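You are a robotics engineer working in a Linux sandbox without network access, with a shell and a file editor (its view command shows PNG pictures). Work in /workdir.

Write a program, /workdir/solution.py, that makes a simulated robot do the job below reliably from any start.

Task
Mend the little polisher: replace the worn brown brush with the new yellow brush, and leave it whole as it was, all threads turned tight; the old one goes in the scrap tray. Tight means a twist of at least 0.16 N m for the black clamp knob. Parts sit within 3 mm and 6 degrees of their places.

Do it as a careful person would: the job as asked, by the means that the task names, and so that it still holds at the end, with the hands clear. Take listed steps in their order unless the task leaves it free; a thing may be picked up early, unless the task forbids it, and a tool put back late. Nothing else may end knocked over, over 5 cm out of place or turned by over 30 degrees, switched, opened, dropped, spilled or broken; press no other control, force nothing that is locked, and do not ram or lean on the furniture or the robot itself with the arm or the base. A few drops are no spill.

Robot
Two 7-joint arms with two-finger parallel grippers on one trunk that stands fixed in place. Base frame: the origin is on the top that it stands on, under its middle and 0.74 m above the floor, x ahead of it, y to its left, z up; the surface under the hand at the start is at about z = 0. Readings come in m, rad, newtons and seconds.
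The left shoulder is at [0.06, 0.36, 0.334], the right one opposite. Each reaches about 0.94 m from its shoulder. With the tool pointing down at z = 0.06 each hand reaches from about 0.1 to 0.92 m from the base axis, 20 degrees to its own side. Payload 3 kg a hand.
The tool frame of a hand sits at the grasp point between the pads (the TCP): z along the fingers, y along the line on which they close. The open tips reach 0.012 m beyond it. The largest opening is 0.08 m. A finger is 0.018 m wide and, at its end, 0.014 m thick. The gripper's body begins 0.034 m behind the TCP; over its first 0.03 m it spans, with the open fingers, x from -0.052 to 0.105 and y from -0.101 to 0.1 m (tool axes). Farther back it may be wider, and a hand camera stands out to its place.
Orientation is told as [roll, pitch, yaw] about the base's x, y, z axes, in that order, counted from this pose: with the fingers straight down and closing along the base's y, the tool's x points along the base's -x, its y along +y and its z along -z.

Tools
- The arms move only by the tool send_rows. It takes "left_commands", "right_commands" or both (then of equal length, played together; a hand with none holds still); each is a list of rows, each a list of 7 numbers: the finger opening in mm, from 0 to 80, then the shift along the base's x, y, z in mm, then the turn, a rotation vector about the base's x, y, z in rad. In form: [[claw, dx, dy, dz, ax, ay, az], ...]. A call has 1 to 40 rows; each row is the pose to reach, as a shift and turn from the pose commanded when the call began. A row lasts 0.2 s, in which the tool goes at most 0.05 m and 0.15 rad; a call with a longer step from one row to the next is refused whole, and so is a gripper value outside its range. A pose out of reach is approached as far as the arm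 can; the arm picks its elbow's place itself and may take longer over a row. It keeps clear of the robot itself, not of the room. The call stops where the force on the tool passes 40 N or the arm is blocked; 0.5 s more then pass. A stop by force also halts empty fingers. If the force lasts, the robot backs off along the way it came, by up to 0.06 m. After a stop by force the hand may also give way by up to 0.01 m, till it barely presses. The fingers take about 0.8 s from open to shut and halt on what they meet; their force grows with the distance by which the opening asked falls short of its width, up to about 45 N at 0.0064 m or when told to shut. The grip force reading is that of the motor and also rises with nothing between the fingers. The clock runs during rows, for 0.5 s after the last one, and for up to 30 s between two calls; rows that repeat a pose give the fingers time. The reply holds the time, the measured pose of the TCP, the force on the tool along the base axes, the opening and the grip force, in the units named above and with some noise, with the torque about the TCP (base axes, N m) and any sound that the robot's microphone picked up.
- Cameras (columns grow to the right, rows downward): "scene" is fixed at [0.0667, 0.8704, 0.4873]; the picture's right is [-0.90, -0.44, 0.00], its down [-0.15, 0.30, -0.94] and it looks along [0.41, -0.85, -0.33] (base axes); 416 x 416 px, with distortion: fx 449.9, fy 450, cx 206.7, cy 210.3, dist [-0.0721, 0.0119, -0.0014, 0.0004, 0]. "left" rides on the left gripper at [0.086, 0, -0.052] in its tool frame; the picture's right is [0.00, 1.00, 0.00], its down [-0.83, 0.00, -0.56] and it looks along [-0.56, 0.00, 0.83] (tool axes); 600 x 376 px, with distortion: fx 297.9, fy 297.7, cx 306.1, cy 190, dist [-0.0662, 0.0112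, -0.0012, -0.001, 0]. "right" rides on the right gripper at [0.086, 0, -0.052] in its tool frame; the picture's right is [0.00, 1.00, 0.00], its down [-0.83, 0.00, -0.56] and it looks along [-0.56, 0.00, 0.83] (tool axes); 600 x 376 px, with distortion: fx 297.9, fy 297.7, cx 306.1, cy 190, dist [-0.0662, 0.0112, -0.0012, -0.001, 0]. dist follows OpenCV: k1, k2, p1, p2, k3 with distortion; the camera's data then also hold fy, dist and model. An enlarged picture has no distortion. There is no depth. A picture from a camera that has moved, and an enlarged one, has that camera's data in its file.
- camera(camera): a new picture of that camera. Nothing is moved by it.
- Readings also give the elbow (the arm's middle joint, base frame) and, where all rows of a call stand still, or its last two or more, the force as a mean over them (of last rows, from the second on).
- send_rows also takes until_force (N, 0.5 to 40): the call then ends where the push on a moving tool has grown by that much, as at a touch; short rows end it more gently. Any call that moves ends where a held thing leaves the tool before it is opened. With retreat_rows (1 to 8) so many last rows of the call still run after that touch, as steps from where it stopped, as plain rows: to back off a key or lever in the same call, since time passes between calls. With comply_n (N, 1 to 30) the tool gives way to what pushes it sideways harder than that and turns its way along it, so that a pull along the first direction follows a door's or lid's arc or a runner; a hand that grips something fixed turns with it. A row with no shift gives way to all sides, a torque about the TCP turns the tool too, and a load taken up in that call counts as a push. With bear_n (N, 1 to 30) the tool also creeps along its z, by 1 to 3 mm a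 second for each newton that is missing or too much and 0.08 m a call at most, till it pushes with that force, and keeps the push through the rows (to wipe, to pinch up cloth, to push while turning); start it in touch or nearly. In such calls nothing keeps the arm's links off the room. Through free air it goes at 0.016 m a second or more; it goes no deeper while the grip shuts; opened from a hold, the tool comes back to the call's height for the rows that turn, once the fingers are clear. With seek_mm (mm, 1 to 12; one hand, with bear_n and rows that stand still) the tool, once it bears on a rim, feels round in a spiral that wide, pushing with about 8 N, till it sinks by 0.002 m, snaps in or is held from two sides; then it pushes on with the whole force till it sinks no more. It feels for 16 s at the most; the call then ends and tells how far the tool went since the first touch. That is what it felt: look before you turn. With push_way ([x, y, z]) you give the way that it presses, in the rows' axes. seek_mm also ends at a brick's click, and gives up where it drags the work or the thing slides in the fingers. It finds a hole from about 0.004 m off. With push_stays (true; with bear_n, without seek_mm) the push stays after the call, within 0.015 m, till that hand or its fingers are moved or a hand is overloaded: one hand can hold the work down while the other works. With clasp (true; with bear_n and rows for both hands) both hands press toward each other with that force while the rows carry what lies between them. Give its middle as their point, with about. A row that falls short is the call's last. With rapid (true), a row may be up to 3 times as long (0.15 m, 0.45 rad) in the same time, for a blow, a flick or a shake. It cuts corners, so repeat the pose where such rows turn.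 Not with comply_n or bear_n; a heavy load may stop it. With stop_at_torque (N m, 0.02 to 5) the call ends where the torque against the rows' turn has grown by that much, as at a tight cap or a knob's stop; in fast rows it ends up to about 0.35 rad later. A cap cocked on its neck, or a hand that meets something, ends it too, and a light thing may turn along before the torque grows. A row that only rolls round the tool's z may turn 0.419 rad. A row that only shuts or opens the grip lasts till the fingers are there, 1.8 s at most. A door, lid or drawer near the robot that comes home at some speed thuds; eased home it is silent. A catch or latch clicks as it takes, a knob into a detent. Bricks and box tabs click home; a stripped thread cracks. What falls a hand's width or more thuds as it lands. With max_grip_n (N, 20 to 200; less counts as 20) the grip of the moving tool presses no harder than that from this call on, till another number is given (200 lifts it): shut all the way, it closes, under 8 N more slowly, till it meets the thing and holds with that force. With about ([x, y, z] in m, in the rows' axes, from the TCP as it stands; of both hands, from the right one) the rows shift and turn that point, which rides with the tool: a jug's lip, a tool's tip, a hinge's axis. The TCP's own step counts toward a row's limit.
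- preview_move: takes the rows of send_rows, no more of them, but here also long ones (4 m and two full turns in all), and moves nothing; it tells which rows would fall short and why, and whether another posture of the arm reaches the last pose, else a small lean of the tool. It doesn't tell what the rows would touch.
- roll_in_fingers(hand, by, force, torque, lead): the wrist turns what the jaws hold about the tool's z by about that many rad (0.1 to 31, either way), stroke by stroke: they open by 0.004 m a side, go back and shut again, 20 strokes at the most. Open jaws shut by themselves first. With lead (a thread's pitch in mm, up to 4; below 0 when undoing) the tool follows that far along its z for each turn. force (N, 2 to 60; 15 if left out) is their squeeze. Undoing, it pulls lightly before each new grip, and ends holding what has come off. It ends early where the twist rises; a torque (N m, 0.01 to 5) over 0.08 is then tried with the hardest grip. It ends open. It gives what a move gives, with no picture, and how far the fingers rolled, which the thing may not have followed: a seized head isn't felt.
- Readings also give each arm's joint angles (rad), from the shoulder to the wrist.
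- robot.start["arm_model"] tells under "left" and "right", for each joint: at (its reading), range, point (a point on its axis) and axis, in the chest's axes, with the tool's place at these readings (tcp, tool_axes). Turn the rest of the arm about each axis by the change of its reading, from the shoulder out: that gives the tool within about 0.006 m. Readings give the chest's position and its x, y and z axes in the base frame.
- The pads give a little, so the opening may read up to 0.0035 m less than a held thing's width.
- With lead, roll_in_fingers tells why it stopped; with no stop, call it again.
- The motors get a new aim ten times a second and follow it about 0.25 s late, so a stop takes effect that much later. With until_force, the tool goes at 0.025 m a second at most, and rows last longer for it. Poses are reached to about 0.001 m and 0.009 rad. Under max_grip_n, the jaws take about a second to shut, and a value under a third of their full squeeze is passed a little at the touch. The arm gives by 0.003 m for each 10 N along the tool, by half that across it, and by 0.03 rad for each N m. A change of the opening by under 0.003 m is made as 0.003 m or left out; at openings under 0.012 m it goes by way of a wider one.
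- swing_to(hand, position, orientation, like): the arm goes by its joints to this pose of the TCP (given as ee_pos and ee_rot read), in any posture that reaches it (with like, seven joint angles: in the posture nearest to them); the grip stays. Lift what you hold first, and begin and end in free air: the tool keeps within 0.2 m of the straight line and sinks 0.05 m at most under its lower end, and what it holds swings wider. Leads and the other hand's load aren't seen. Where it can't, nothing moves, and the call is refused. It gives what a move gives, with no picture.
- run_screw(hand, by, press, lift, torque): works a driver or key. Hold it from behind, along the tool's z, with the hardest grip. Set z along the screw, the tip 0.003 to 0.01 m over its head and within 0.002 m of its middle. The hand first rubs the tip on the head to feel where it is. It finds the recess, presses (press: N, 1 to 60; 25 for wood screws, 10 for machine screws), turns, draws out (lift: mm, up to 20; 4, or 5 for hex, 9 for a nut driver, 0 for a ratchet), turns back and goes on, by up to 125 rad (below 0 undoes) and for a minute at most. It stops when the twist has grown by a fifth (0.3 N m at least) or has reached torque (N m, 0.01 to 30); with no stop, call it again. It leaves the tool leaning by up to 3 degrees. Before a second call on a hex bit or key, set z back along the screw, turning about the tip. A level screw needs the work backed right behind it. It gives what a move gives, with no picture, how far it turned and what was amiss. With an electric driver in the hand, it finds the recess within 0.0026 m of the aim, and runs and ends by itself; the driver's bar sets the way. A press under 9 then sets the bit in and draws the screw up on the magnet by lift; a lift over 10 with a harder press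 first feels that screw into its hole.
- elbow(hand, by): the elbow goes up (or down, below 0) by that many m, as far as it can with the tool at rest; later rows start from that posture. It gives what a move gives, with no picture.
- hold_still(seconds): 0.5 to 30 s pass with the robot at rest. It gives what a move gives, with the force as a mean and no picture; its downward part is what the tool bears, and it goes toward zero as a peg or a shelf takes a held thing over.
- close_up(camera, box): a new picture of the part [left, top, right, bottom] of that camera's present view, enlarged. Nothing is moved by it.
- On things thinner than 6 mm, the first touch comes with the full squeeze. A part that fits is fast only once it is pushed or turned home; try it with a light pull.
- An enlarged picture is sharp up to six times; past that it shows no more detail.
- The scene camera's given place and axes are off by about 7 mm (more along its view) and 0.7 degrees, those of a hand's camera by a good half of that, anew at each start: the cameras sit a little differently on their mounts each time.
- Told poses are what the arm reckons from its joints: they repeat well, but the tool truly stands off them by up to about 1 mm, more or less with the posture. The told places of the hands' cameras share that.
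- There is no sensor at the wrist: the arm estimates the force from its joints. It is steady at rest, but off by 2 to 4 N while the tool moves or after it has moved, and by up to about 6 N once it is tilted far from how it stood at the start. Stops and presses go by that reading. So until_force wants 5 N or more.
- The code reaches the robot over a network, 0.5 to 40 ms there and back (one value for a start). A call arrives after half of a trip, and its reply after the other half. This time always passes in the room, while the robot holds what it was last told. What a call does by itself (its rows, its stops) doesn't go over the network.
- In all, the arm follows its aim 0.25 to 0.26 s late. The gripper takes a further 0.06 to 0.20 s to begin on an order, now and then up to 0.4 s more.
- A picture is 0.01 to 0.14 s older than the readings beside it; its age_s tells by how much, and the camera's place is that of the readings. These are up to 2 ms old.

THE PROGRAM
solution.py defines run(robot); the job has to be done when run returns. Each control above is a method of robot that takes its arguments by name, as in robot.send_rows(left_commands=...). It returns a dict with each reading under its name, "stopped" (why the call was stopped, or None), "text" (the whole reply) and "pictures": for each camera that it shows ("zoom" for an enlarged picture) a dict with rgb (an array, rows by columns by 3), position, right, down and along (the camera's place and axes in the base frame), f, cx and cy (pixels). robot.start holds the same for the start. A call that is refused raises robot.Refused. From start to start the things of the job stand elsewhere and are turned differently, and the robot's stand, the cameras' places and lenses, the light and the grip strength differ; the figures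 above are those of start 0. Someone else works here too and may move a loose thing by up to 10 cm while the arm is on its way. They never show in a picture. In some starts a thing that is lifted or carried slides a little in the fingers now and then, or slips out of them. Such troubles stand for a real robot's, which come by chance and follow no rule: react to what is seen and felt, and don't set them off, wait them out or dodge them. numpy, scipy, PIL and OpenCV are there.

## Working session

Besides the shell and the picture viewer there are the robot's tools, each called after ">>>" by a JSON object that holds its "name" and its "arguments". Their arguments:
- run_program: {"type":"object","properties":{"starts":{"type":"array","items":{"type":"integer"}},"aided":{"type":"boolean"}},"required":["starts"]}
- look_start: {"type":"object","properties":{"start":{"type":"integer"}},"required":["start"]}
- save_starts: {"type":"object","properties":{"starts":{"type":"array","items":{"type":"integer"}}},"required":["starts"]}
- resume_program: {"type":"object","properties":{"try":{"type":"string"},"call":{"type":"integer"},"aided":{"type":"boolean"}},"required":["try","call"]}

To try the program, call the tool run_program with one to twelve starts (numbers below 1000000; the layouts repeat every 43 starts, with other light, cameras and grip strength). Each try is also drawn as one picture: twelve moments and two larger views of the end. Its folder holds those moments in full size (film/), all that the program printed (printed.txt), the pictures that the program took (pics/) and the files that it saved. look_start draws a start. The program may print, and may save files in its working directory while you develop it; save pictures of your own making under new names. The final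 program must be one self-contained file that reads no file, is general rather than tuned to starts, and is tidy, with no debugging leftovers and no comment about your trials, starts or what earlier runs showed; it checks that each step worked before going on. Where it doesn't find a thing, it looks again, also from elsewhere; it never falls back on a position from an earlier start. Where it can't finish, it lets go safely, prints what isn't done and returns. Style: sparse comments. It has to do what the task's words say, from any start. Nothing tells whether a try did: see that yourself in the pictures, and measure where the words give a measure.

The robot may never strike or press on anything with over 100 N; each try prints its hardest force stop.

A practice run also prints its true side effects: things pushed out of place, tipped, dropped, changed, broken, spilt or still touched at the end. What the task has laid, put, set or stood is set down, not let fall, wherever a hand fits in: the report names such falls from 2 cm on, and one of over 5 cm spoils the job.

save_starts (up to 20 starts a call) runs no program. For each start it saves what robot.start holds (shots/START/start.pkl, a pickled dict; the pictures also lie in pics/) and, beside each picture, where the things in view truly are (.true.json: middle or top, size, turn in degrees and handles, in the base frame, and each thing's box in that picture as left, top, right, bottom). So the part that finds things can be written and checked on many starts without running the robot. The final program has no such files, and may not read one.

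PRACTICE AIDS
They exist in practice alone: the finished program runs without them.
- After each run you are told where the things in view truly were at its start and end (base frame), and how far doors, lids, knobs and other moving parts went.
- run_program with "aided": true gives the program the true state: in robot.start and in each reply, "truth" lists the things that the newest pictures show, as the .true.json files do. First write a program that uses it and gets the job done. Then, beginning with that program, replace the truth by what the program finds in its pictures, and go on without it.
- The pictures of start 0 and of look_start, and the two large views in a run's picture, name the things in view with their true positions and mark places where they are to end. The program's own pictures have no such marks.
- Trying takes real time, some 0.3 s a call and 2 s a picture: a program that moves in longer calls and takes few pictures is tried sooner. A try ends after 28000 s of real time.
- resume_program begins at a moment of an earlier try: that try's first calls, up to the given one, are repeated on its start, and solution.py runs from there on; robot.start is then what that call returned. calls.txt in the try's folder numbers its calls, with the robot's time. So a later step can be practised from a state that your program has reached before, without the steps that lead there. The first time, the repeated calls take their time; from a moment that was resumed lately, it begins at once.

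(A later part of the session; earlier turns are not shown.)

```bash
cd /workdir && ls dev && wc -l dev/*.py solution.py && cat dev/fake.py
```

```text
a_head.py
b_kin.py
bak1
build.sh
c_see.py
cam.py
d_arm.py
debug.py
drop.py
e1.py
e10.py
e2.py
e3.py
e4.py
e5.py
e6.py
e7.py
e8.py
e9.py
e_job.py
ev.py
exp_lib.py
fake.py
kin.py
lg.sh
lib.py
model0.py
mont.py
off.py
restore.py
sub.py
t1.py
x1.py
x2.py
x3.py
   210 dev/a_head.py
    55 dev/b_kin.py
   234 dev/c_see.py
    31 dev/cam.py
   251 dev/d_arm.py
   150 dev/debug.py
    51 dev/drop.py
    21 dev/e1.py
    16 dev/e10.py
    23 dev/e2.py
    18 dev/e3.py
    25 dev/e4.py
    68 dev/e5.py
    43 dev/e6.py
    20 dev/e7.py
    33 dev/e8.py
    21 dev/e9.py
   563 dev/e_job.py
    15 dev/ev.py
    35 dev/exp_lib.py
    81 dev/fake.py
    42 dev/kin.py
    39 dev/lib.py
     1 dev/model0.py
     9 dev/mont.py
    34 dev/off.py
    30 dev/restore.py
     6 dev/sub.py
    13 dev/t1.py
    24 dev/x1.py
    66 dev/x2.py
    14 dev/x3.py
  1313 solution.py
  3555 total
"""Kinematic stand-in: runs the planning of the whole job without physics or vision."""
import sys,pickle,json,glob,collections,multiprocessing as mp
exec(open('/workdir/solution.py').read().split('# ---- dev')[0])
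NM={'little polisher':BASE,'scrap tray':TRAY,'polisher leaflet':LEAFLET,'new yellow brush':YELLOW}
def layout(n):
    out={}
    for k in (n,n+43,n+86):
        for f in glob.glob(f'/workdir/shots/{k}/pics/*.true.json'):
            d=json.load(open(f))
            for t in (d if isinstance(d,list) else d.get('things',d)):
                if t['name'] in NM:
                    c=t.get('centre',t.get('top')); out[NM[t['name']]]=np.array([c[0],c[1],np.radians(t['yaw'])])
    if TRAY not in out: out[TRAY]=np.array([0.26,out[BASE][1]+0.25,1.57])
    if LEAFLET in out:
        x,y,a=out[LEAFLET]; a+=np.pi/2; out[LEAFLET]=np.r_[(np.array([x,y,0])-0.0965*heading(a))[:2],a]
    return out
def one(arg):
    n,seed=arg; rng=np.random.default_rng([n,seed])
    class R: pass
    r=R(); r.start=pickle.load(open(f'/workdir/shots/{n}/start.pkl','rb')); job=Job(r); st=job.arms[0].state; ev=collections.Counter(); notes=[]
    def put(arm,p,Rm):
        q,sl=arm.chain.inverse(p[None],Rm[None])
        st[f'{arm.name}_ee_pos']=p; st[f'{arm.name}_ee_rot']=Rot.from_matrix(Rm@TOOL_DOWN).as_euler('xyz'); st[f'{arm.name}_joint angles']=q[0]; st[f'{arm.name}_elbow']=arm.chain.forward(q)[2][0,3]
        arm.aim,arm.aim_rot=p,Rm
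    def follow(self,points,rots,settle=0,**o):
        self.resting=False
        q,sl=self.chain.inverse(points,rots); c,rad=self.chain.balls(q)
        room=(distance(job.solids(self),c[:,2:])-rad[2:]).min(1)
        if room[points[:,2]>0.21].min(initial=1)<-0.005: notes.append(f'HIT {self.name} {points[room.argmin()].round(2)} {room.min():.3f}')
        if sl.min()<-0.05:
            k=max((sl<-0.05).argmax()-1,0); notes.append(f'short {self.name} {points[k].round(2)}'); put(self,points[k],rots[k]); return 'fell short'
        put(self,points[-1],rots[-1]); ev['rows']+=len(points)
    def swing(self,p,Rm):
        if self.chain.inverse(p[None],Rm[None])[1][0]<0: notes.append(f'refused {self.name} {p.round(2)}'); return 'refused'
        self.resting=False; put(self,p,Rm); ev['swing' if apart(p,self.rest_point)>0.01 else 'rest']+=1
    def look(self,mask=True):
        v=View.__new__(View); v.picture=r.start['pictures'][self.name]; v.place(self.pos,self.rot,self.mount); v.clear=np.ones((376,600),np.uint8); v.colours=np.ones((376,600),np.uint16)
        for sd in (-1,1):
            v.hide(lattice([-0.011,0.011],sd*(0.015+np.array([0,0.016])),[-0.008,0.012])); v.hide(np.r_[lattice([-0.011,0.011],sd*(0.015+np.array([0.006,0.018])),[-0.006]),lattice([-0.013,0.013],sd*(0.015+np.array([0.012,0.04])),[-0.035])])
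        return v
    def grasp(self,part,width=None): self.held,self.level=part,self.lean; return True
    def feel(self,z,force,step=0.006):
        if self.glide(at(self.aim,z+(0.004 if step==0.002 else 0)),step=0.03): self.baulk(self.aim,self.yaw)
        return False
    Arm.follow,Arm.swing,Arm.look,Arm.grasp,Arm.feel=follow,swing,look,grasp,feel
    Arm.fingers=lambda s,o:None; Arm.spin=lambda s,c,a:True; Arm.roll=lambda s,b,**o:('come off twist',0); Arm.in_fingers=lambda s:0.0; Arm.raise_elbow=lambda s:None
    def tighten(s,arm): s.tight=True
    moved=set()
    def locate(s,arm,part,mid):
        if seed and part in s.spots and part not in moved and s.stack[:1]!=[WORN] and part is not WORN and rng.random()<0.35:
            moved.add(part)
            for _ in range(50):
                p=s.spots[part]+rng.uniform(0.05,0.1)*heading(rng.uniform(0,6.3))
                if distance([*FIXTURES,*s.bodies(part),post((0.06,0.36),0.1,1),post((0.06,-0.36),0.1,1)],at(p,0))>part.radius+0.01 and p[0]>0.04: s.spots[part]=p; break
    def survey(s):
        s.spots.update(layout(n)); s.floors[YELLOW]=0.0
        for a in s.arms: put(a,a.rest_point,stance(a.rest_yaw,LEAN)); a.resting=True
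        cells=lattice(np.arange(0,0.7,0.025),np.arange(-0.8,0.8,0.025),[0.0]); s.room=cells,np.minimum(np.minimum(cells[:,0]+0.005,0.7-cells[:,0]),0.62-np.abs(cells[:,1]))
    def calibrate(s,arm):
        m,yaw=s.approach(arm,s.spots[BASE],(HIGH,0.275,0.215),LEAN,but=BASE); arm.calibrated=m>0
        if m>0: s.activate(arm); s.travel(arm,at(s.spots[BASE],0.34),yaw,LEAN)
        else: notes.append(f'uncal {arm.name}')
    _ch=CH
    def choose(s,part,goal):
        o=_ch(s,part,goal)
        if o[2] is not goal or o[1]!=part.lean: notes.append(f'relay {part.name} {s.spots.get(part,np.zeros(3))[:2].round(2)} lean {o[1]:.1f}')
        return o
    Job.tighten,Job.locate,Job.survey,Job.calibrate,Job.choose=tighten,locate,survey,calibrate,choose
    Job.measure_spindle=lambda s,v:True; Job.notice=lambda s,v:None; Job.find=lambda s,*a,**k:True; Job.measure_part=lambda s,v,p:p
    try: job.mend(); res='ok'
    except Trouble as e: res=f'FAIL {e} '+str({k.name:v[:2].round(2).tolist() for k,v in job.spots.items() if k.name in str(e) or k is BASE})
    return n,seed,res,dict(ev),notes
CH=Job.choose
if __name__=='__main__':
    seeds=eval(sys.argv[1]); ns=eval(sys.argv[2]) if len(sys.argv)>2 else range(43)
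    tot=collections.Counter()
    with mp.Pool(mp.cpu_count(),maxtasksperchild=1) as P:
        for n,seed,res,ev,notes in P.imap(one,[(n,s) for s in seeds for n in ns]):
            tot.update(ev); tot[res[:4]]+=1
            if notes or res!='ok': print(n,seed,res,'|',' ; '.join(list(dict.fromkeys(notes))[:3]),len(notes))
    print(dict(tot))
```

```bash
cd /workdir && cat dev/a_head.py dev/b_kin.py dev/d_arm.py
```

```text
"""Replace the worn brush of the little polisher.

The parts come off the spindle one by one and wait on the table, the worn brush goes in the tray,
and the stack is built up again on the new brush. All places are measured with the hands' cameras.
"""
from collections import namedtuple
from contextlib import suppress
from dataclasses import dataclass, replace

import cv2
import numpy as np
from scipy import ndimage, optimize
from scipy.spatial.transform import Rotation as Rot

UP = np.array([0.0, 0.0, 1.0])
TOOL_DOWN = np.diag([-1.0, 1.0, -1.0])
# At this lean the spindle passes between the palm and the hand's camera.
LEAN = np.pi / 4
# Heights of the TCP that clear the spindle, and everything on the table.
TRAVEL, HIGH = 0.22, 0.36
MEETING = np.array([0.36, 0.0, HIGH])

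SPINDLE_TOP = 0.170
KNOB_ON_TIP = 0.166
COLLAR_TOP = 0.046
BASE_TOP = 0.040
TRAY_FLOOR = 0.004
BORE = 0.0064
PITCH = 0.00125

TABLE, RED, NOT_RED, GOLD, BLUE, PLAIN, BROWN, DARK, LIGHT = range(9)

# An upright box with rounded corners, whose faces along x may lean inward.
Solid = namedtuple('Solid', 'x y yaw half_x half_y round top bottom taper', defaults=[-1.0, 0.0])

# The robot's mast, the things along the back of the table, and the walls.
FIXTURES = (Solid(0, 0, 0, 0, 0, 0.03, 2.0), Solid(0, 0, 0, 0, 0, 0.05, 0.06), Solid(0, 0, 0, 0.075, 0.027, 0, 0.13),
            Solid(1.6, 0, 0, 1.0, 2.0, 0, 0.21), Solid(1.76, 0, 0, 1.0, 2.0, 0, 2.0),
            Solid(0, 1.88, 0, 2.0, 1.0, 0, 2.0), Solid(0, -1.88, 0, 2.0, 1.0, 0, 2.0))

# Balls round the gripper and the wrist: x, y, z in the tool frame, and the radius.
HAND_BALLS = np.array(
    [[0, y, -0.004, 0.013] for y in (-0.034, 0.034)]
    + [[0, y, z, 0.024] for y in (-0.082, -0.04, 0, 0.04, 0.082) for z in (-0.056, -0.088)]
    + [[0.094, 0, -0.066, 0.026], [-0.041, 0, -0.055, 0.02], [-0.041, 0, -0.075, 0.02]]
    + [[0, 0, z, 0.052] for z in (-0.14, -0.19, -0.24)])


class Trouble(Exception):
    """The job can't go on."""


class Again(Trouble):
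    """The step has to be planned anew."""


class Slip(Trouble):
    """The part has left the fingers of the arm that is given with this."""


def wrap(angle):
    return (angle + np.pi) % (2 * np.pi) - np.pi


def heading(yaw):
    return np.stack(np.broadcast_arrays(np.cos(yaw), np.sin(yaw), 0.0), -1)


def at(xy, z):
    return np.array([xy[0], xy[1], z])


def apart(a, b):
    return np.hypot(a[0] - b[0], a[1] - b[1])


def stance(yaw, lean=0.0):
    """Tool axes with the wrist leaning toward yaw and the camera on top."""
    angles = np.stack(np.broadcast_arrays(0.0, lean, yaw), -1)
    return Rot.from_euler('xyz', angles).as_matrix() @ TOOL_DOWN


def turn_between(a, b):
    return Rot.from_matrix(a @ b.T).magnitude()


def span(half, step):
    return step * np.arange(-int(half / step), int(half / step) + 1)


def lattice(*axes):
    return np.stack(np.meshgrid(*axes, indexing='ij'), -1).reshape(-1, len(axes))


def circle(radius, z, count):
    return radius * heading(np.linspace(0, 2 * np.pi, count, endpoint=False)) + z * UP


def frame(half_x, half_y, z):
    shares = np.linspace(-0.85, 0.85, 5)
    return np.r_[lattice(half_x * shares, [-half_y, half_y], [z]), lattice([-half_x, half_x], half_y * shares, [z])]


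def board(rises, sides):
    """Points on the leaflet's sloping face, from the middle of its front edge."""
    return lattice(rises, sides) @ np.array([[0.5, 0, 0.866], [0, 1, 0]])


def pattern(*groups):
    """Points with the colour expected at each, from groups of (points, colour)."""
    return (np.concatenate([points for points, _ in groups]),
            np.concatenate([np.full(len(points), 1 << colour, np.uint16) for points, colour in groups]))


def rings(*faces):
    return pattern(*((circle(radius, z, 16), colour) for radius, z, colour in faces))


def post(xy, radius, top):
    return Solid(xy[0], xy[1], 0.0, 0.0, 0.0, radius, top)


def distance(solids, points):
    """Distance of points from the nearest solid."""
    nearest = np.full(points.shape[:-1], 1.0)
    for s in solids:
        dx, dy = points[..., 0] - s.x, points[..., 1] - s.y
        u = np.abs(dx * np.cos(s.yaw) + dy * np.sin(s.yaw)) - s.half_x
        u = (u + s.taper * points[..., 2]) / np.hypot(1, s.taper)
        v = np.abs(dy * np.cos(s.yaw) - dx * np.sin(s.yaw)) - s.half_y
        side = np.hypot(np.maximum(u, 0), np.maximum(v, 0)) + np.minimum(np.maximum(u, v), 0) - s.round
        above = np.maximum(points[..., 2] - s.top, s.bottom - points[..., 2])
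        outside = np.hypot(np.maximum(side, 0), np.maximum(above, 0))
        nearest = np.minimum(nearest, outside + np.minimum(np.maximum(side, above), 0))
    return nearest


@dataclass(eq=False)
class Thing:
    name: str
    looks: tuple = ()
    yaws: tuple = (0.0,)
    least: float = 0.85  # share of its looks that has to match
    shown: float = 0.75  # share that has to be in view


@dataclass(eq=False)
class Part(Thing):
    rims: tuple = ()  # circles: radius, height over the foot
    height: float = 0.029
    radius: float = 0.047
    grip: float = 0.0338  # height of the TCP over the foot
    width: float = 0.030  # as the fingers read it
    lean: float = LEAN
    lobe: float = 0.0


BASE = Thing('polisher', pattern((frame(0.078, 0.058, BASE_TOP), RED), (frame(0.071, 0.051, BASE_TOP), RED),
                                 (frame(0.094, 0.074, 0.025), NOT_RED), (frame(0.104, 0.084, 0.025), TABLE)),
             tuple(span(1.5, 0.31)), least=0.65)
TRAY = Thing('scrap tray', pattern((frame(0.069, 0.059, 0.016), PLAIN), (frame(0.05, 0.04, 0.01), PLAIN),
                                   (frame(0.083, 0.073, 0.012), TABLE), (frame(0.093, 0.083, 0.012), TABLE)),
             tuple(span(1.5, 0.35)))
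LEAFLET = Thing('leaflet', pattern((board([0.008, 0.02], span(0.2, 0.049)), PLAIN),
                                   (board([0.02, 0.04, 0.06], [-0.2, 0.2]), PLAIN),
                                   (lattice([-0.008, -0.02], span(0.2, 0.049), [0.0]), TABLE),
                                   (board([0.005, 0.02, 0.035], [-0.222, 0.222]), TABLE)),
                tuple(span(0.65, 0.1)), least=0.88, shown=0.5)

HUB = ((BORE, 0.029), (0.015, 0.029), (0.016, 0.028))
WHEEL_RIM = (0.0469, 0.018)
WORN = Part('worn brush', rings((0.003, 0.029, DARK), (0.011, 0.029, BROWN), (0.019, 0.019, BROWN),
                                (0.027, 0.017, BROWN)), rims=HUB + ((0.021, 0.019),))
YELLOW = Part('yellow brush', rings((0.027, 0.017, GOLD), (0.040, 0.017, GOLD), (0.056, 0.005, TABLE)),
              least=0.78, rims=HUB + ((0.021, 0.019),))
BLACK = Part('black brush', rings((0.012, 0.029, LIGHT), (0.026, 0.017, DARK), (0.039, 0.017, DARK),
                                  (0.056, 0.005, TABLE)), rims=HUB + ((0.021, 0.019),))
CREAM = Part('buffing wheel', rings((0.012, 0.029, BLUE), (0.024, 0.018, PLAIN), (0.042, 0.018, PLAIN),
                                    (0.056, 0.005, TABLE)), least=0.78, rims=HUB + ((0.0197, 0.019), WHEEL_RIM))
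SPACER = Part('spacer', rings((0.010, 0.012, GOLD), (0.012, 0.012, GOLD), (0.022, 0.005, TABLE)),
              rims=((0.0071, 0.012), (0.0149, 0.0115)), height=0.012, radius=0.015, grip=0.017, width=0.029)
FLANGE = Part('flange', rings((0.012, 0.008, PLAIN), (0.022, 0.003, PLAIN), (0.032, 0.001, TABLE)),
              rims=((0.0064, 0.013), (0.013, 0.013), (0.026, 0.0028)), height=0.013, radius=0.026, grip=0.0188,
              width=0.025)
KNOB = Part('knob', rings((0.006, 0.013, PLAIN), (0.014, 0.013, PLAIN), (0.026, 0.013, TABLE)),
            rims=((0.0185, 0.0185), (0.0185, 0.007)), height=0.020, radius=0.020, grip=0.014, width=0.0375,
            lean=0.0, lobe=0.0013)
# What shows of the bare spindle's foot, and of the wheel under the knob.
COLLAR = Part('collar', rims=((0.0178, 0.0), (0.0198, -0.003)), grip=0.0)
WHEEL = Part('wheel', rims=(WHEEL_RIM,), grip=0.0)

OVER_THE_BRUSH = (SPACER, BLACK, CREAM, FLANGE, KNOB)


def on_edge(part, colour):
    hoop = circle(0.75 * part.radius, 0, 12)[:, ::-1] + part.radius * UP
    around = frame(part.height / 2 + 0.011, part.radius + 0.007, part.radius)
    return replace(part, looks=pattern((hoop, colour), (around, TABLE)), yaws=tuple(span(1.5, 0.3)), rims=(),
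                   grip=part.radius)


# How else a part may lie after a fall: upside down, or on its edge with its axis along the yaw.
TUMBLED = {
    SPACER: (on_edge(SPACER, GOLD),),
    FLANGE: (replace(FLANGE, rims=((BORE, 0.013), (0.026, 0.013)), grip=0.0145, width=0.05),),
    KNOB: (replace(KNOB, looks=rings((0.0075, 0.02, GOLD), (0.015, 0.013, PLAIN), (0.026, 0.007, TABLE)),
                   rims=((0.004, 0.02), (0.0105, 0.02)), lobe=0.0), on_edge(KNOB, PLAIN)),
}


class Chain:
    """Kinematics of one arm, for many postures at once."""

    def __init__(self, model, chest):
        self.zero = np.array(model['at'])
        self.low, self.high = np.array(model['range']).T
        self.point = np.array(model['point']) + chest
        self.axis = np.array(model['axis'])
        self.axis /= np.linalg.norm(self.axis, axis=1)[:, None]
        self.tcp = np.array(model['tcp']) + chest
        self.tool = Rot.from_matrix(np.array(model['tool_axes']).T).as_matrix()
        self.shoulder = self.point[0]
        self.mirror = np.sign(self.axis[0, 2])

    def forward(self, q):
        R = np.tile(np.eye(3), (len(q), 1, 1))
        t = np.zeros((len(q), 3))
        points, axes = [], []
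        for j in range(7):
            points.append(R @ self.point[j] + t)
            axes.append(R @ self.axis[j])
            R = R @ Rot.from_rotvec(np.outer(q[:, j] - self.zero[j], self.axis[j])).as_matrix()
            t = points[-1] - R @ self.point[j]
        return R @ self.tcp + t, R @ self.tool, np.stack(points, 1), np.stack(axes, 1)

    def inverse(self, p, R):
        """Postures with the elbow straight up, and how far each stays from the joints' limits."""
        out = p - 0.21 * R[:, :, 2] - self.shoulder
        bearing = np.arctan2(out[:, 1], out[:, 0])
        yaw = np.arctan2(-R[:, 0, 1], R[:, 1, 1])
        middle = (self.low[6] + self.high[6]) / 2
        q = np.tile([0, 0, 0, 2.1, 0, 1.1, 0], (len(p), 1))
        q[:, 0] = self.mirror * bearing
        q[:, 6] = middle + wrap(self.mirror * (bearing - yaw) - middle)
        free = [0, 1, 3, 4, 5, 6]
        for _ in range(20):
            tcp, tool, points, axes = self.forward(q)
            miss = np.c_[p - tcp, 0.3 * Rot.from_matrix(R @ tool.transpose(0, 2, 1)).as_rotvec()]
            J = np.concatenate([np.cross(axes, tcp[:, None] - points), 0.3 * axes], 2)[:, free]
            step = np.linalg.solve(J @ J.transpose(0, 2, 1) + 1e-4 * np.eye(6), J @ miss[..., None])[..., 0]
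            q[:, free] += step / np.maximum(1, np.abs(step).max(1) / 0.4)[:, None]
            q = np.clip(q, self.low, self.high)
        slack = np.minimum(q - self.low, self.high - q).min(1)
        slack = np.minimum(slack, 0.4 * (q[:, 3] - 0.6))
        return q, np.where(np.linalg.norm(miss, axis=1) < 0.002, slack, -1.0)

    def balls(self, q):
        """Centres and radii of balls that cover the hand, the wrist and the forearm."""
        tcp, tool, points, _ = self.forward(q)
        hand = tcp[:, None] + HAND_BALLS[:, :3] @ tool.transpose(0, 2, 1)
        shares = np.linspace(0, 1, 6)[:, None]
        arm = points[:, 4:5] * (1 - shares) + points[:, 3:4] * shares
        return np.concatenate([hand, arm], 1), np.r_[HAND_BALLS[:, 3], np.full(6, 0.08)]


class Arm:
    """One arm with its gripper and camera; aim and aim_rot are the pose last commanded."""

    def __init__(self, robot, name, state):
        self.robot, self.name, self.state = robot, name, state
        self.chain = Chain(state['arm_model'][name], np.array(state['chest position']))
        self.side = np.sign(self.chain.shoulder[1])
        self.rest_yaw = 1.3 * self.side
        self.rest_point = at(self.chain.shoulder, 0.42) + 0.24 * heading(self.rest_yaw)
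        self.opening = min(80.0, 1000 * self.width)
        self.held = None
        self.level = 0.0  # the lean at which the held part is level
        self.resting = False
        self.calibrated = False
        self.blocked = []
        self.aim, self.aim_rot = self.pos, self.rot
        camera = robot.start['pictures'][name]
        axes = np.array([camera['right'], camera['down'], camera['along']]).T
        self.mount = np.r_[(camera['position'] - self.pos) @ self.rot, Rot.from_matrix(self.rot.T @ axes).as_rotvec()]

    def reading(self, key):
        return np.array(self.state[f'{self.name}_{key}'], float)

    @property
    def pos(self):
        return self.reading('ee_pos')

    @property
    def rot(self):
        return Rot.from_euler('xyz', self.reading('ee_rot')).as_matrix() @ TOOL_DOWN

    @property
    def width(self):
        return float(self.reading('width'))

    @property
    def yaw(self):
        return np.arctan2(-self.aim_rot[0, 1], self.aim_rot[1, 1])

    @property
    def lean(self):
        return np.arctan2(-self.aim_rot[:, 2] @ heading(self.yaw), -self.aim_rot[2, 2])

    def call(self, tool, **options):
        try:
            reply = getattr(self.robot, tool)(**options)
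        except self.robot.Refused as refusal:
            return {'stopped': f'refused: {refusal}'}
        self.state.update(reply)
        return reply

    def bearing(self, point):
        return np.arctan2(point[1] - self.chain.shoulder[1], point[0] - self.chain.shoulder[0])

    def check_hold(self, stopped):
        if self.held and ('left the tool' in (stopped or '') or self.width < self.opening / 1000 + 0.003):
            self.held = None
            raise Slip(self)

    def follow(self, points, rots, settle=0, **options):
        """Go through these poses; returns why the move was stopped, if it was."""
        self.resting = False
        for first in range(0, len(points), 22):
            p, R = points[first:first + 22], rots[first:first + 22]
            rows = np.c_[np.full(len(p), self.opening), 1000 * (p - self.aim),
                         Rot.from_matrix(R @ self.aim_rot.T).as_rotvec()].tolist()
            rows += rows[-1:] * settle * (first + 22 >= len(points))
            stopped = self.call('send_rows', **{f'{self.name}_commands': rows}, **options)['stopped']
            self.aim, self.aim_rot = p[-1], R[-1]
            if stopped and 'as much as was asked' in stopped:
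                self.aim = at(self.aim, self.pos[2])
            elif stopped or np.linalg.norm(self.pos - self.aim) > 0.006 or turn_between(self.aim_rot, self.rot) > 0.04:
                self.aim, self.aim_rot = self.pos, self.rot
                stopped = stopped or 'fell short'
            self.check_hold(stopped)
            if stopped:
                return stopped
        return None

    def glide(self, point, rot=None, step=0.03, swivel=0.12, **options):
        turn = np.zeros(3) if rot is None else Rot.from_matrix(rot @ self.aim_rot.T).as_rotvec()
        count = int(max(np.linalg.norm(point - self.aim) / step, np.linalg.norm(turn) / swivel)) + 1
        shares = np.linspace(0, 1, count + 1)[1:, None]
        return self.follow(self.aim + shares * (point - self.aim),
                           Rot.from_rotvec(shares * turn).as_matrix() @ self.aim_rot, **options)

    def move(self, point, rot=None, **options):
        """Glide to a pose that has to be reached."""
        if self.glide(point, rot, **options):
            self.baulk(point, self.yaw)

    def feel(self, z, force, step=0.006):
        """Go straight up or down to this height; returns whether a touch stopped the hand before."""
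        stopped = self.glide(at(self.aim, z), step=step, until_force=force)
        if stopped == 'fell short':
            self.baulk(self.aim, self.yaw)
        return bool(stopped)

    def descend(self, z, step=0.006):
        """Go down with open fingers; returns False, with the hand eased off, if they land on something."""
        if self.feel(z, 8, step) and self.pos[2] > z + 0.002:
            self.glide(self.pos + 0.002 * UP)
            return False
        return True

    def baulk(self, point, yaw):
        """Give up a way to a place and start over from the resting posture."""
        self.blocked.append((point, yaw))
        self.rest()
        raise Again

    def vault(self, point, yaw, lean):
        """Go high over everything to a pose; returns why that failed, if it did."""
        if self.glide(at(self.aim, max(self.aim[2], HIGH))) and self.aim[2] > TRAVEL - 0.01:
            self.glide(at(self.aim - 0.08 * heading(self.bearing(self.aim)), HIGH))
        self.raise_elbow()
        over = at(point, max(point[2], HIGH))
        stopped = self.swing(over, stance(yaw, lean)) and self.follow(*self.route(over, yaw, lean, HIGH))
        return stopped or self.glide(point, settle=1)

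    def rest(self):
        if not self.resting and all(self.vault(self.rest_point, self.rest_yaw, LEAN) for _ in range(3)):
            raise Trouble(f"the {self.name} arm can't get out of the way")
        self.resting = True

    def fingers(self, opening):
        if abs(opening - self.opening) > 1:
            self.opening = opening
            self.follow(self.aim[None], self.aim_rot[None], settle=1)

    def grasp(self, part, width=None):
        """Take hold of a part; opens again and returns False if nothing of its width is there."""
        width = width or part.width
        # Short of shut, so that emptied fingers don't close on the spindle.
        self.fingers(1000 * width - 9)
        if abs(self.width - width) > 0.004:
            self.release(1000 * width + 25)
            return False
        self.held, self.level = part, self.lean
        return True

    def release(self, opening=55):
        self.held = None
        self.fingers(opening)

    def swing(self, point, rot):
        """Go by the joints, in free air, to the posture with the elbow up."""
        posture = self.chain.inverse(point[None], rot[None])[0][0]
        stopped = self.call('swing_to', hand=self.name, position=point.tolist(), like=posture.tolist(),
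                            orientation=Rot.from_matrix(rot @ TOOL_DOWN).as_euler('xyz').tolist())['stopped']
        self.resting = False
        self.aim, self.aim_rot = (self.pos, self.rot) if stopped else (point, rot)
        self.check_hold(stopped)
        return stopped

    def raise_elbow(self):
        """Bring the elbow back up, where the plans expect it, if it has sunk."""
        posture = self.chain.inverse(self.aim[None], self.aim_rot[None])[0]
        sunk = self.chain.forward(posture)[2][0, 3, 2] - self.reading('elbow')[2]
        if sunk > 0.05:
            self.check_hold(self.call('elbow', hand=self.name, by=float(sunk))['stopped'])

    def spin(self, centre, angle):
        """Turn the knob anticlockwise by about this angle, following its thread; returns whether it was there."""
        way, middle, height, turned = np.sign(angle), self.yaw, self.aim[2], 0.0
        for _ in range(30):
            self.release(50)
            self.glide(at(centre, height + PITCH * turned / (2 * np.pi)))
            self.glide(self.aim, stance(middle - 1.4 * way), swivel=0.4, settle=1)
            if not self.grasp(KNOB):
                return False
            begin = wrap(self.yaw - middle)
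            stroke = way * min(1.4 - way * begin, abs(angle - turned))
            stopped = self.glide(self.aim + PITCH * stroke / (2 * np.pi) * UP, stance(middle + begin + stroke),
                                 swivel=0.4, settle=1, **({} if way > 0 else {'stop_at_torque': 0.3}))
            turned += wrap(self.yaw - middle) - begin
            if abs(angle - turned) < 0.5 or stopped not in (None, 'fell short'):
                break
        self.release(50)
        self.glide(self.aim, stance(middle - 0.6 * way), swivel=0.4, settle=1)
        return True

    def roll(self, by, **options):
        lead = np.sign(by) * 1000 * PITCH
        reply = self.call('roll_in_fingers', hand=self.name, by=by, force=25, lead=lead, **options)
        self.aim, self.aim_rot, self.opening = self.pos, self.rot, 1000 * self.width
        return reply['stopped'] or '', abs(reply.get('fingers rolled', 0))

    def seek(self):
        """Feel round for the way down."""
        self.call('send_rows', **{f'{self.name}_commands': [[self.opening, 0, 0, 0, 0, 0, 0]] * 2},
                  bear_n=6, seek_mm=4, push_way=[0, 0, -1])
        self.aim, self.aim_rot = self.pos, self.rot

    def route(self, point, yaw, lean, height):
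        """Poses that lead up, round the arm's own base at this height or above, and down."""
        start, end = (np.array([apart(p, self.chain.shoulder), self.bearing(p), wrap(y - self.bearing(p)), tip, p[2]])
                      for p, y, tip in ((self.aim, self.yaw, self.lean), (point, yaw, lean)))
        # The wrist may be wound by more than half a turn.
        wound = -self.chain.mirror * self.reading('joint angles')[6]
        start[2] = wound + wrap(start[2] - wound)
        keys = [start, np.r_[start[:4], max(start[4], height)], np.r_[end[:4], max(end[4], height)], end]
        legs = [end[None]]
        for a, b in zip(keys[-2::-1], keys[:0:-1]):
            out, round_, turn, tip, rise = b - a
            length = np.linalg.norm([out, max(a[0], b[0]) * round_, rise])
            rows = max(length / 0.028, np.hypot(round_ + turn, tip) / 0.08)
            shares = np.linspace(0, np.pi, int(np.ceil(rows - 1e-6)), endpoint=False)
            legs.insert(0, a + (1 - np.cos(shares))[:, None] / 2 * (b - a))
        out, bearing, turn, tip, z = np.concatenate(legs).T
        points = at(self.chain.shoulder, 0) + out[:, None] * heading(bearing) + z[:, None] * UP
        return points, stance(bearing + turn, tip)

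    def merit(self, points, rots, solids):
        """For each pose: 1 or more if it is well clear of the joints' limits and the solids, below 0 if not."""
        postures, slack = self.chain.inverse(points, rots)
        centres, radii = self.chain.balls(postures)
        room = (distance(solids, centres) - radii).min(1)
        if self.held:
            rim = points[:, None] + circle(self.held.radius, 0.01 - self.held.grip, 8)
            room = np.minimum(room, distance(solids, rim).min(1))
        return np.minimum(slack / 0.4, room / 0.03)

    def look(self, mask=True):
        view = View(self.call('camera', camera=self.name)['pictures'][self.name], self.pos, self.rot, self.mount)
        for side in (-1, 1) if mask else ():
            pad = self.width / 2
            view.hide(lattice([-0.011, 0.011], side * (pad + np.array([0, 0.016])), [-0.008, 0.012]))
            view.hide(np.r_[lattice([-0.011, 0.011], side * (pad + np.array([0.006, 0.018])), [-0.006]),
                            lattice([-0.013, 0.013], side * (pad + np.array([0.012, 0.04])), [-0.035])])
        return view

    def look_past(self):
        """A view of the room, without what the hand holds."""
        view = self.look()
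        if self.held:
            radius, grip = self.held.radius + 0.003, self.held.grip
            view.hide(np.r_[circle(radius, 0.02 - grip, 24), circle(radius, -grip, 24)] @ stance(0, self.level))
        return view

    def in_fingers(self):
        """How far the held part lies off the TCP toward the wrist; None if it has tipped in the fingers."""
        view = self.look()
        axes = view.rot @ stance(0, self.level).T
        level, share = fit(view, self.held, view.pos, (0.005, 0.001, 0, 0, 0, 0), axes, held=True)
        loose, better = fit(view, self.held, view.pos, (0.006, 0.001, 0.007, 0, 0.3, 0), axes, held=True)
        if better > max(share + 0.15, 0.5) and abs(loose[4]) > 0.08:
            return None
        return level[0] if share > 0.33 else 0.0
```

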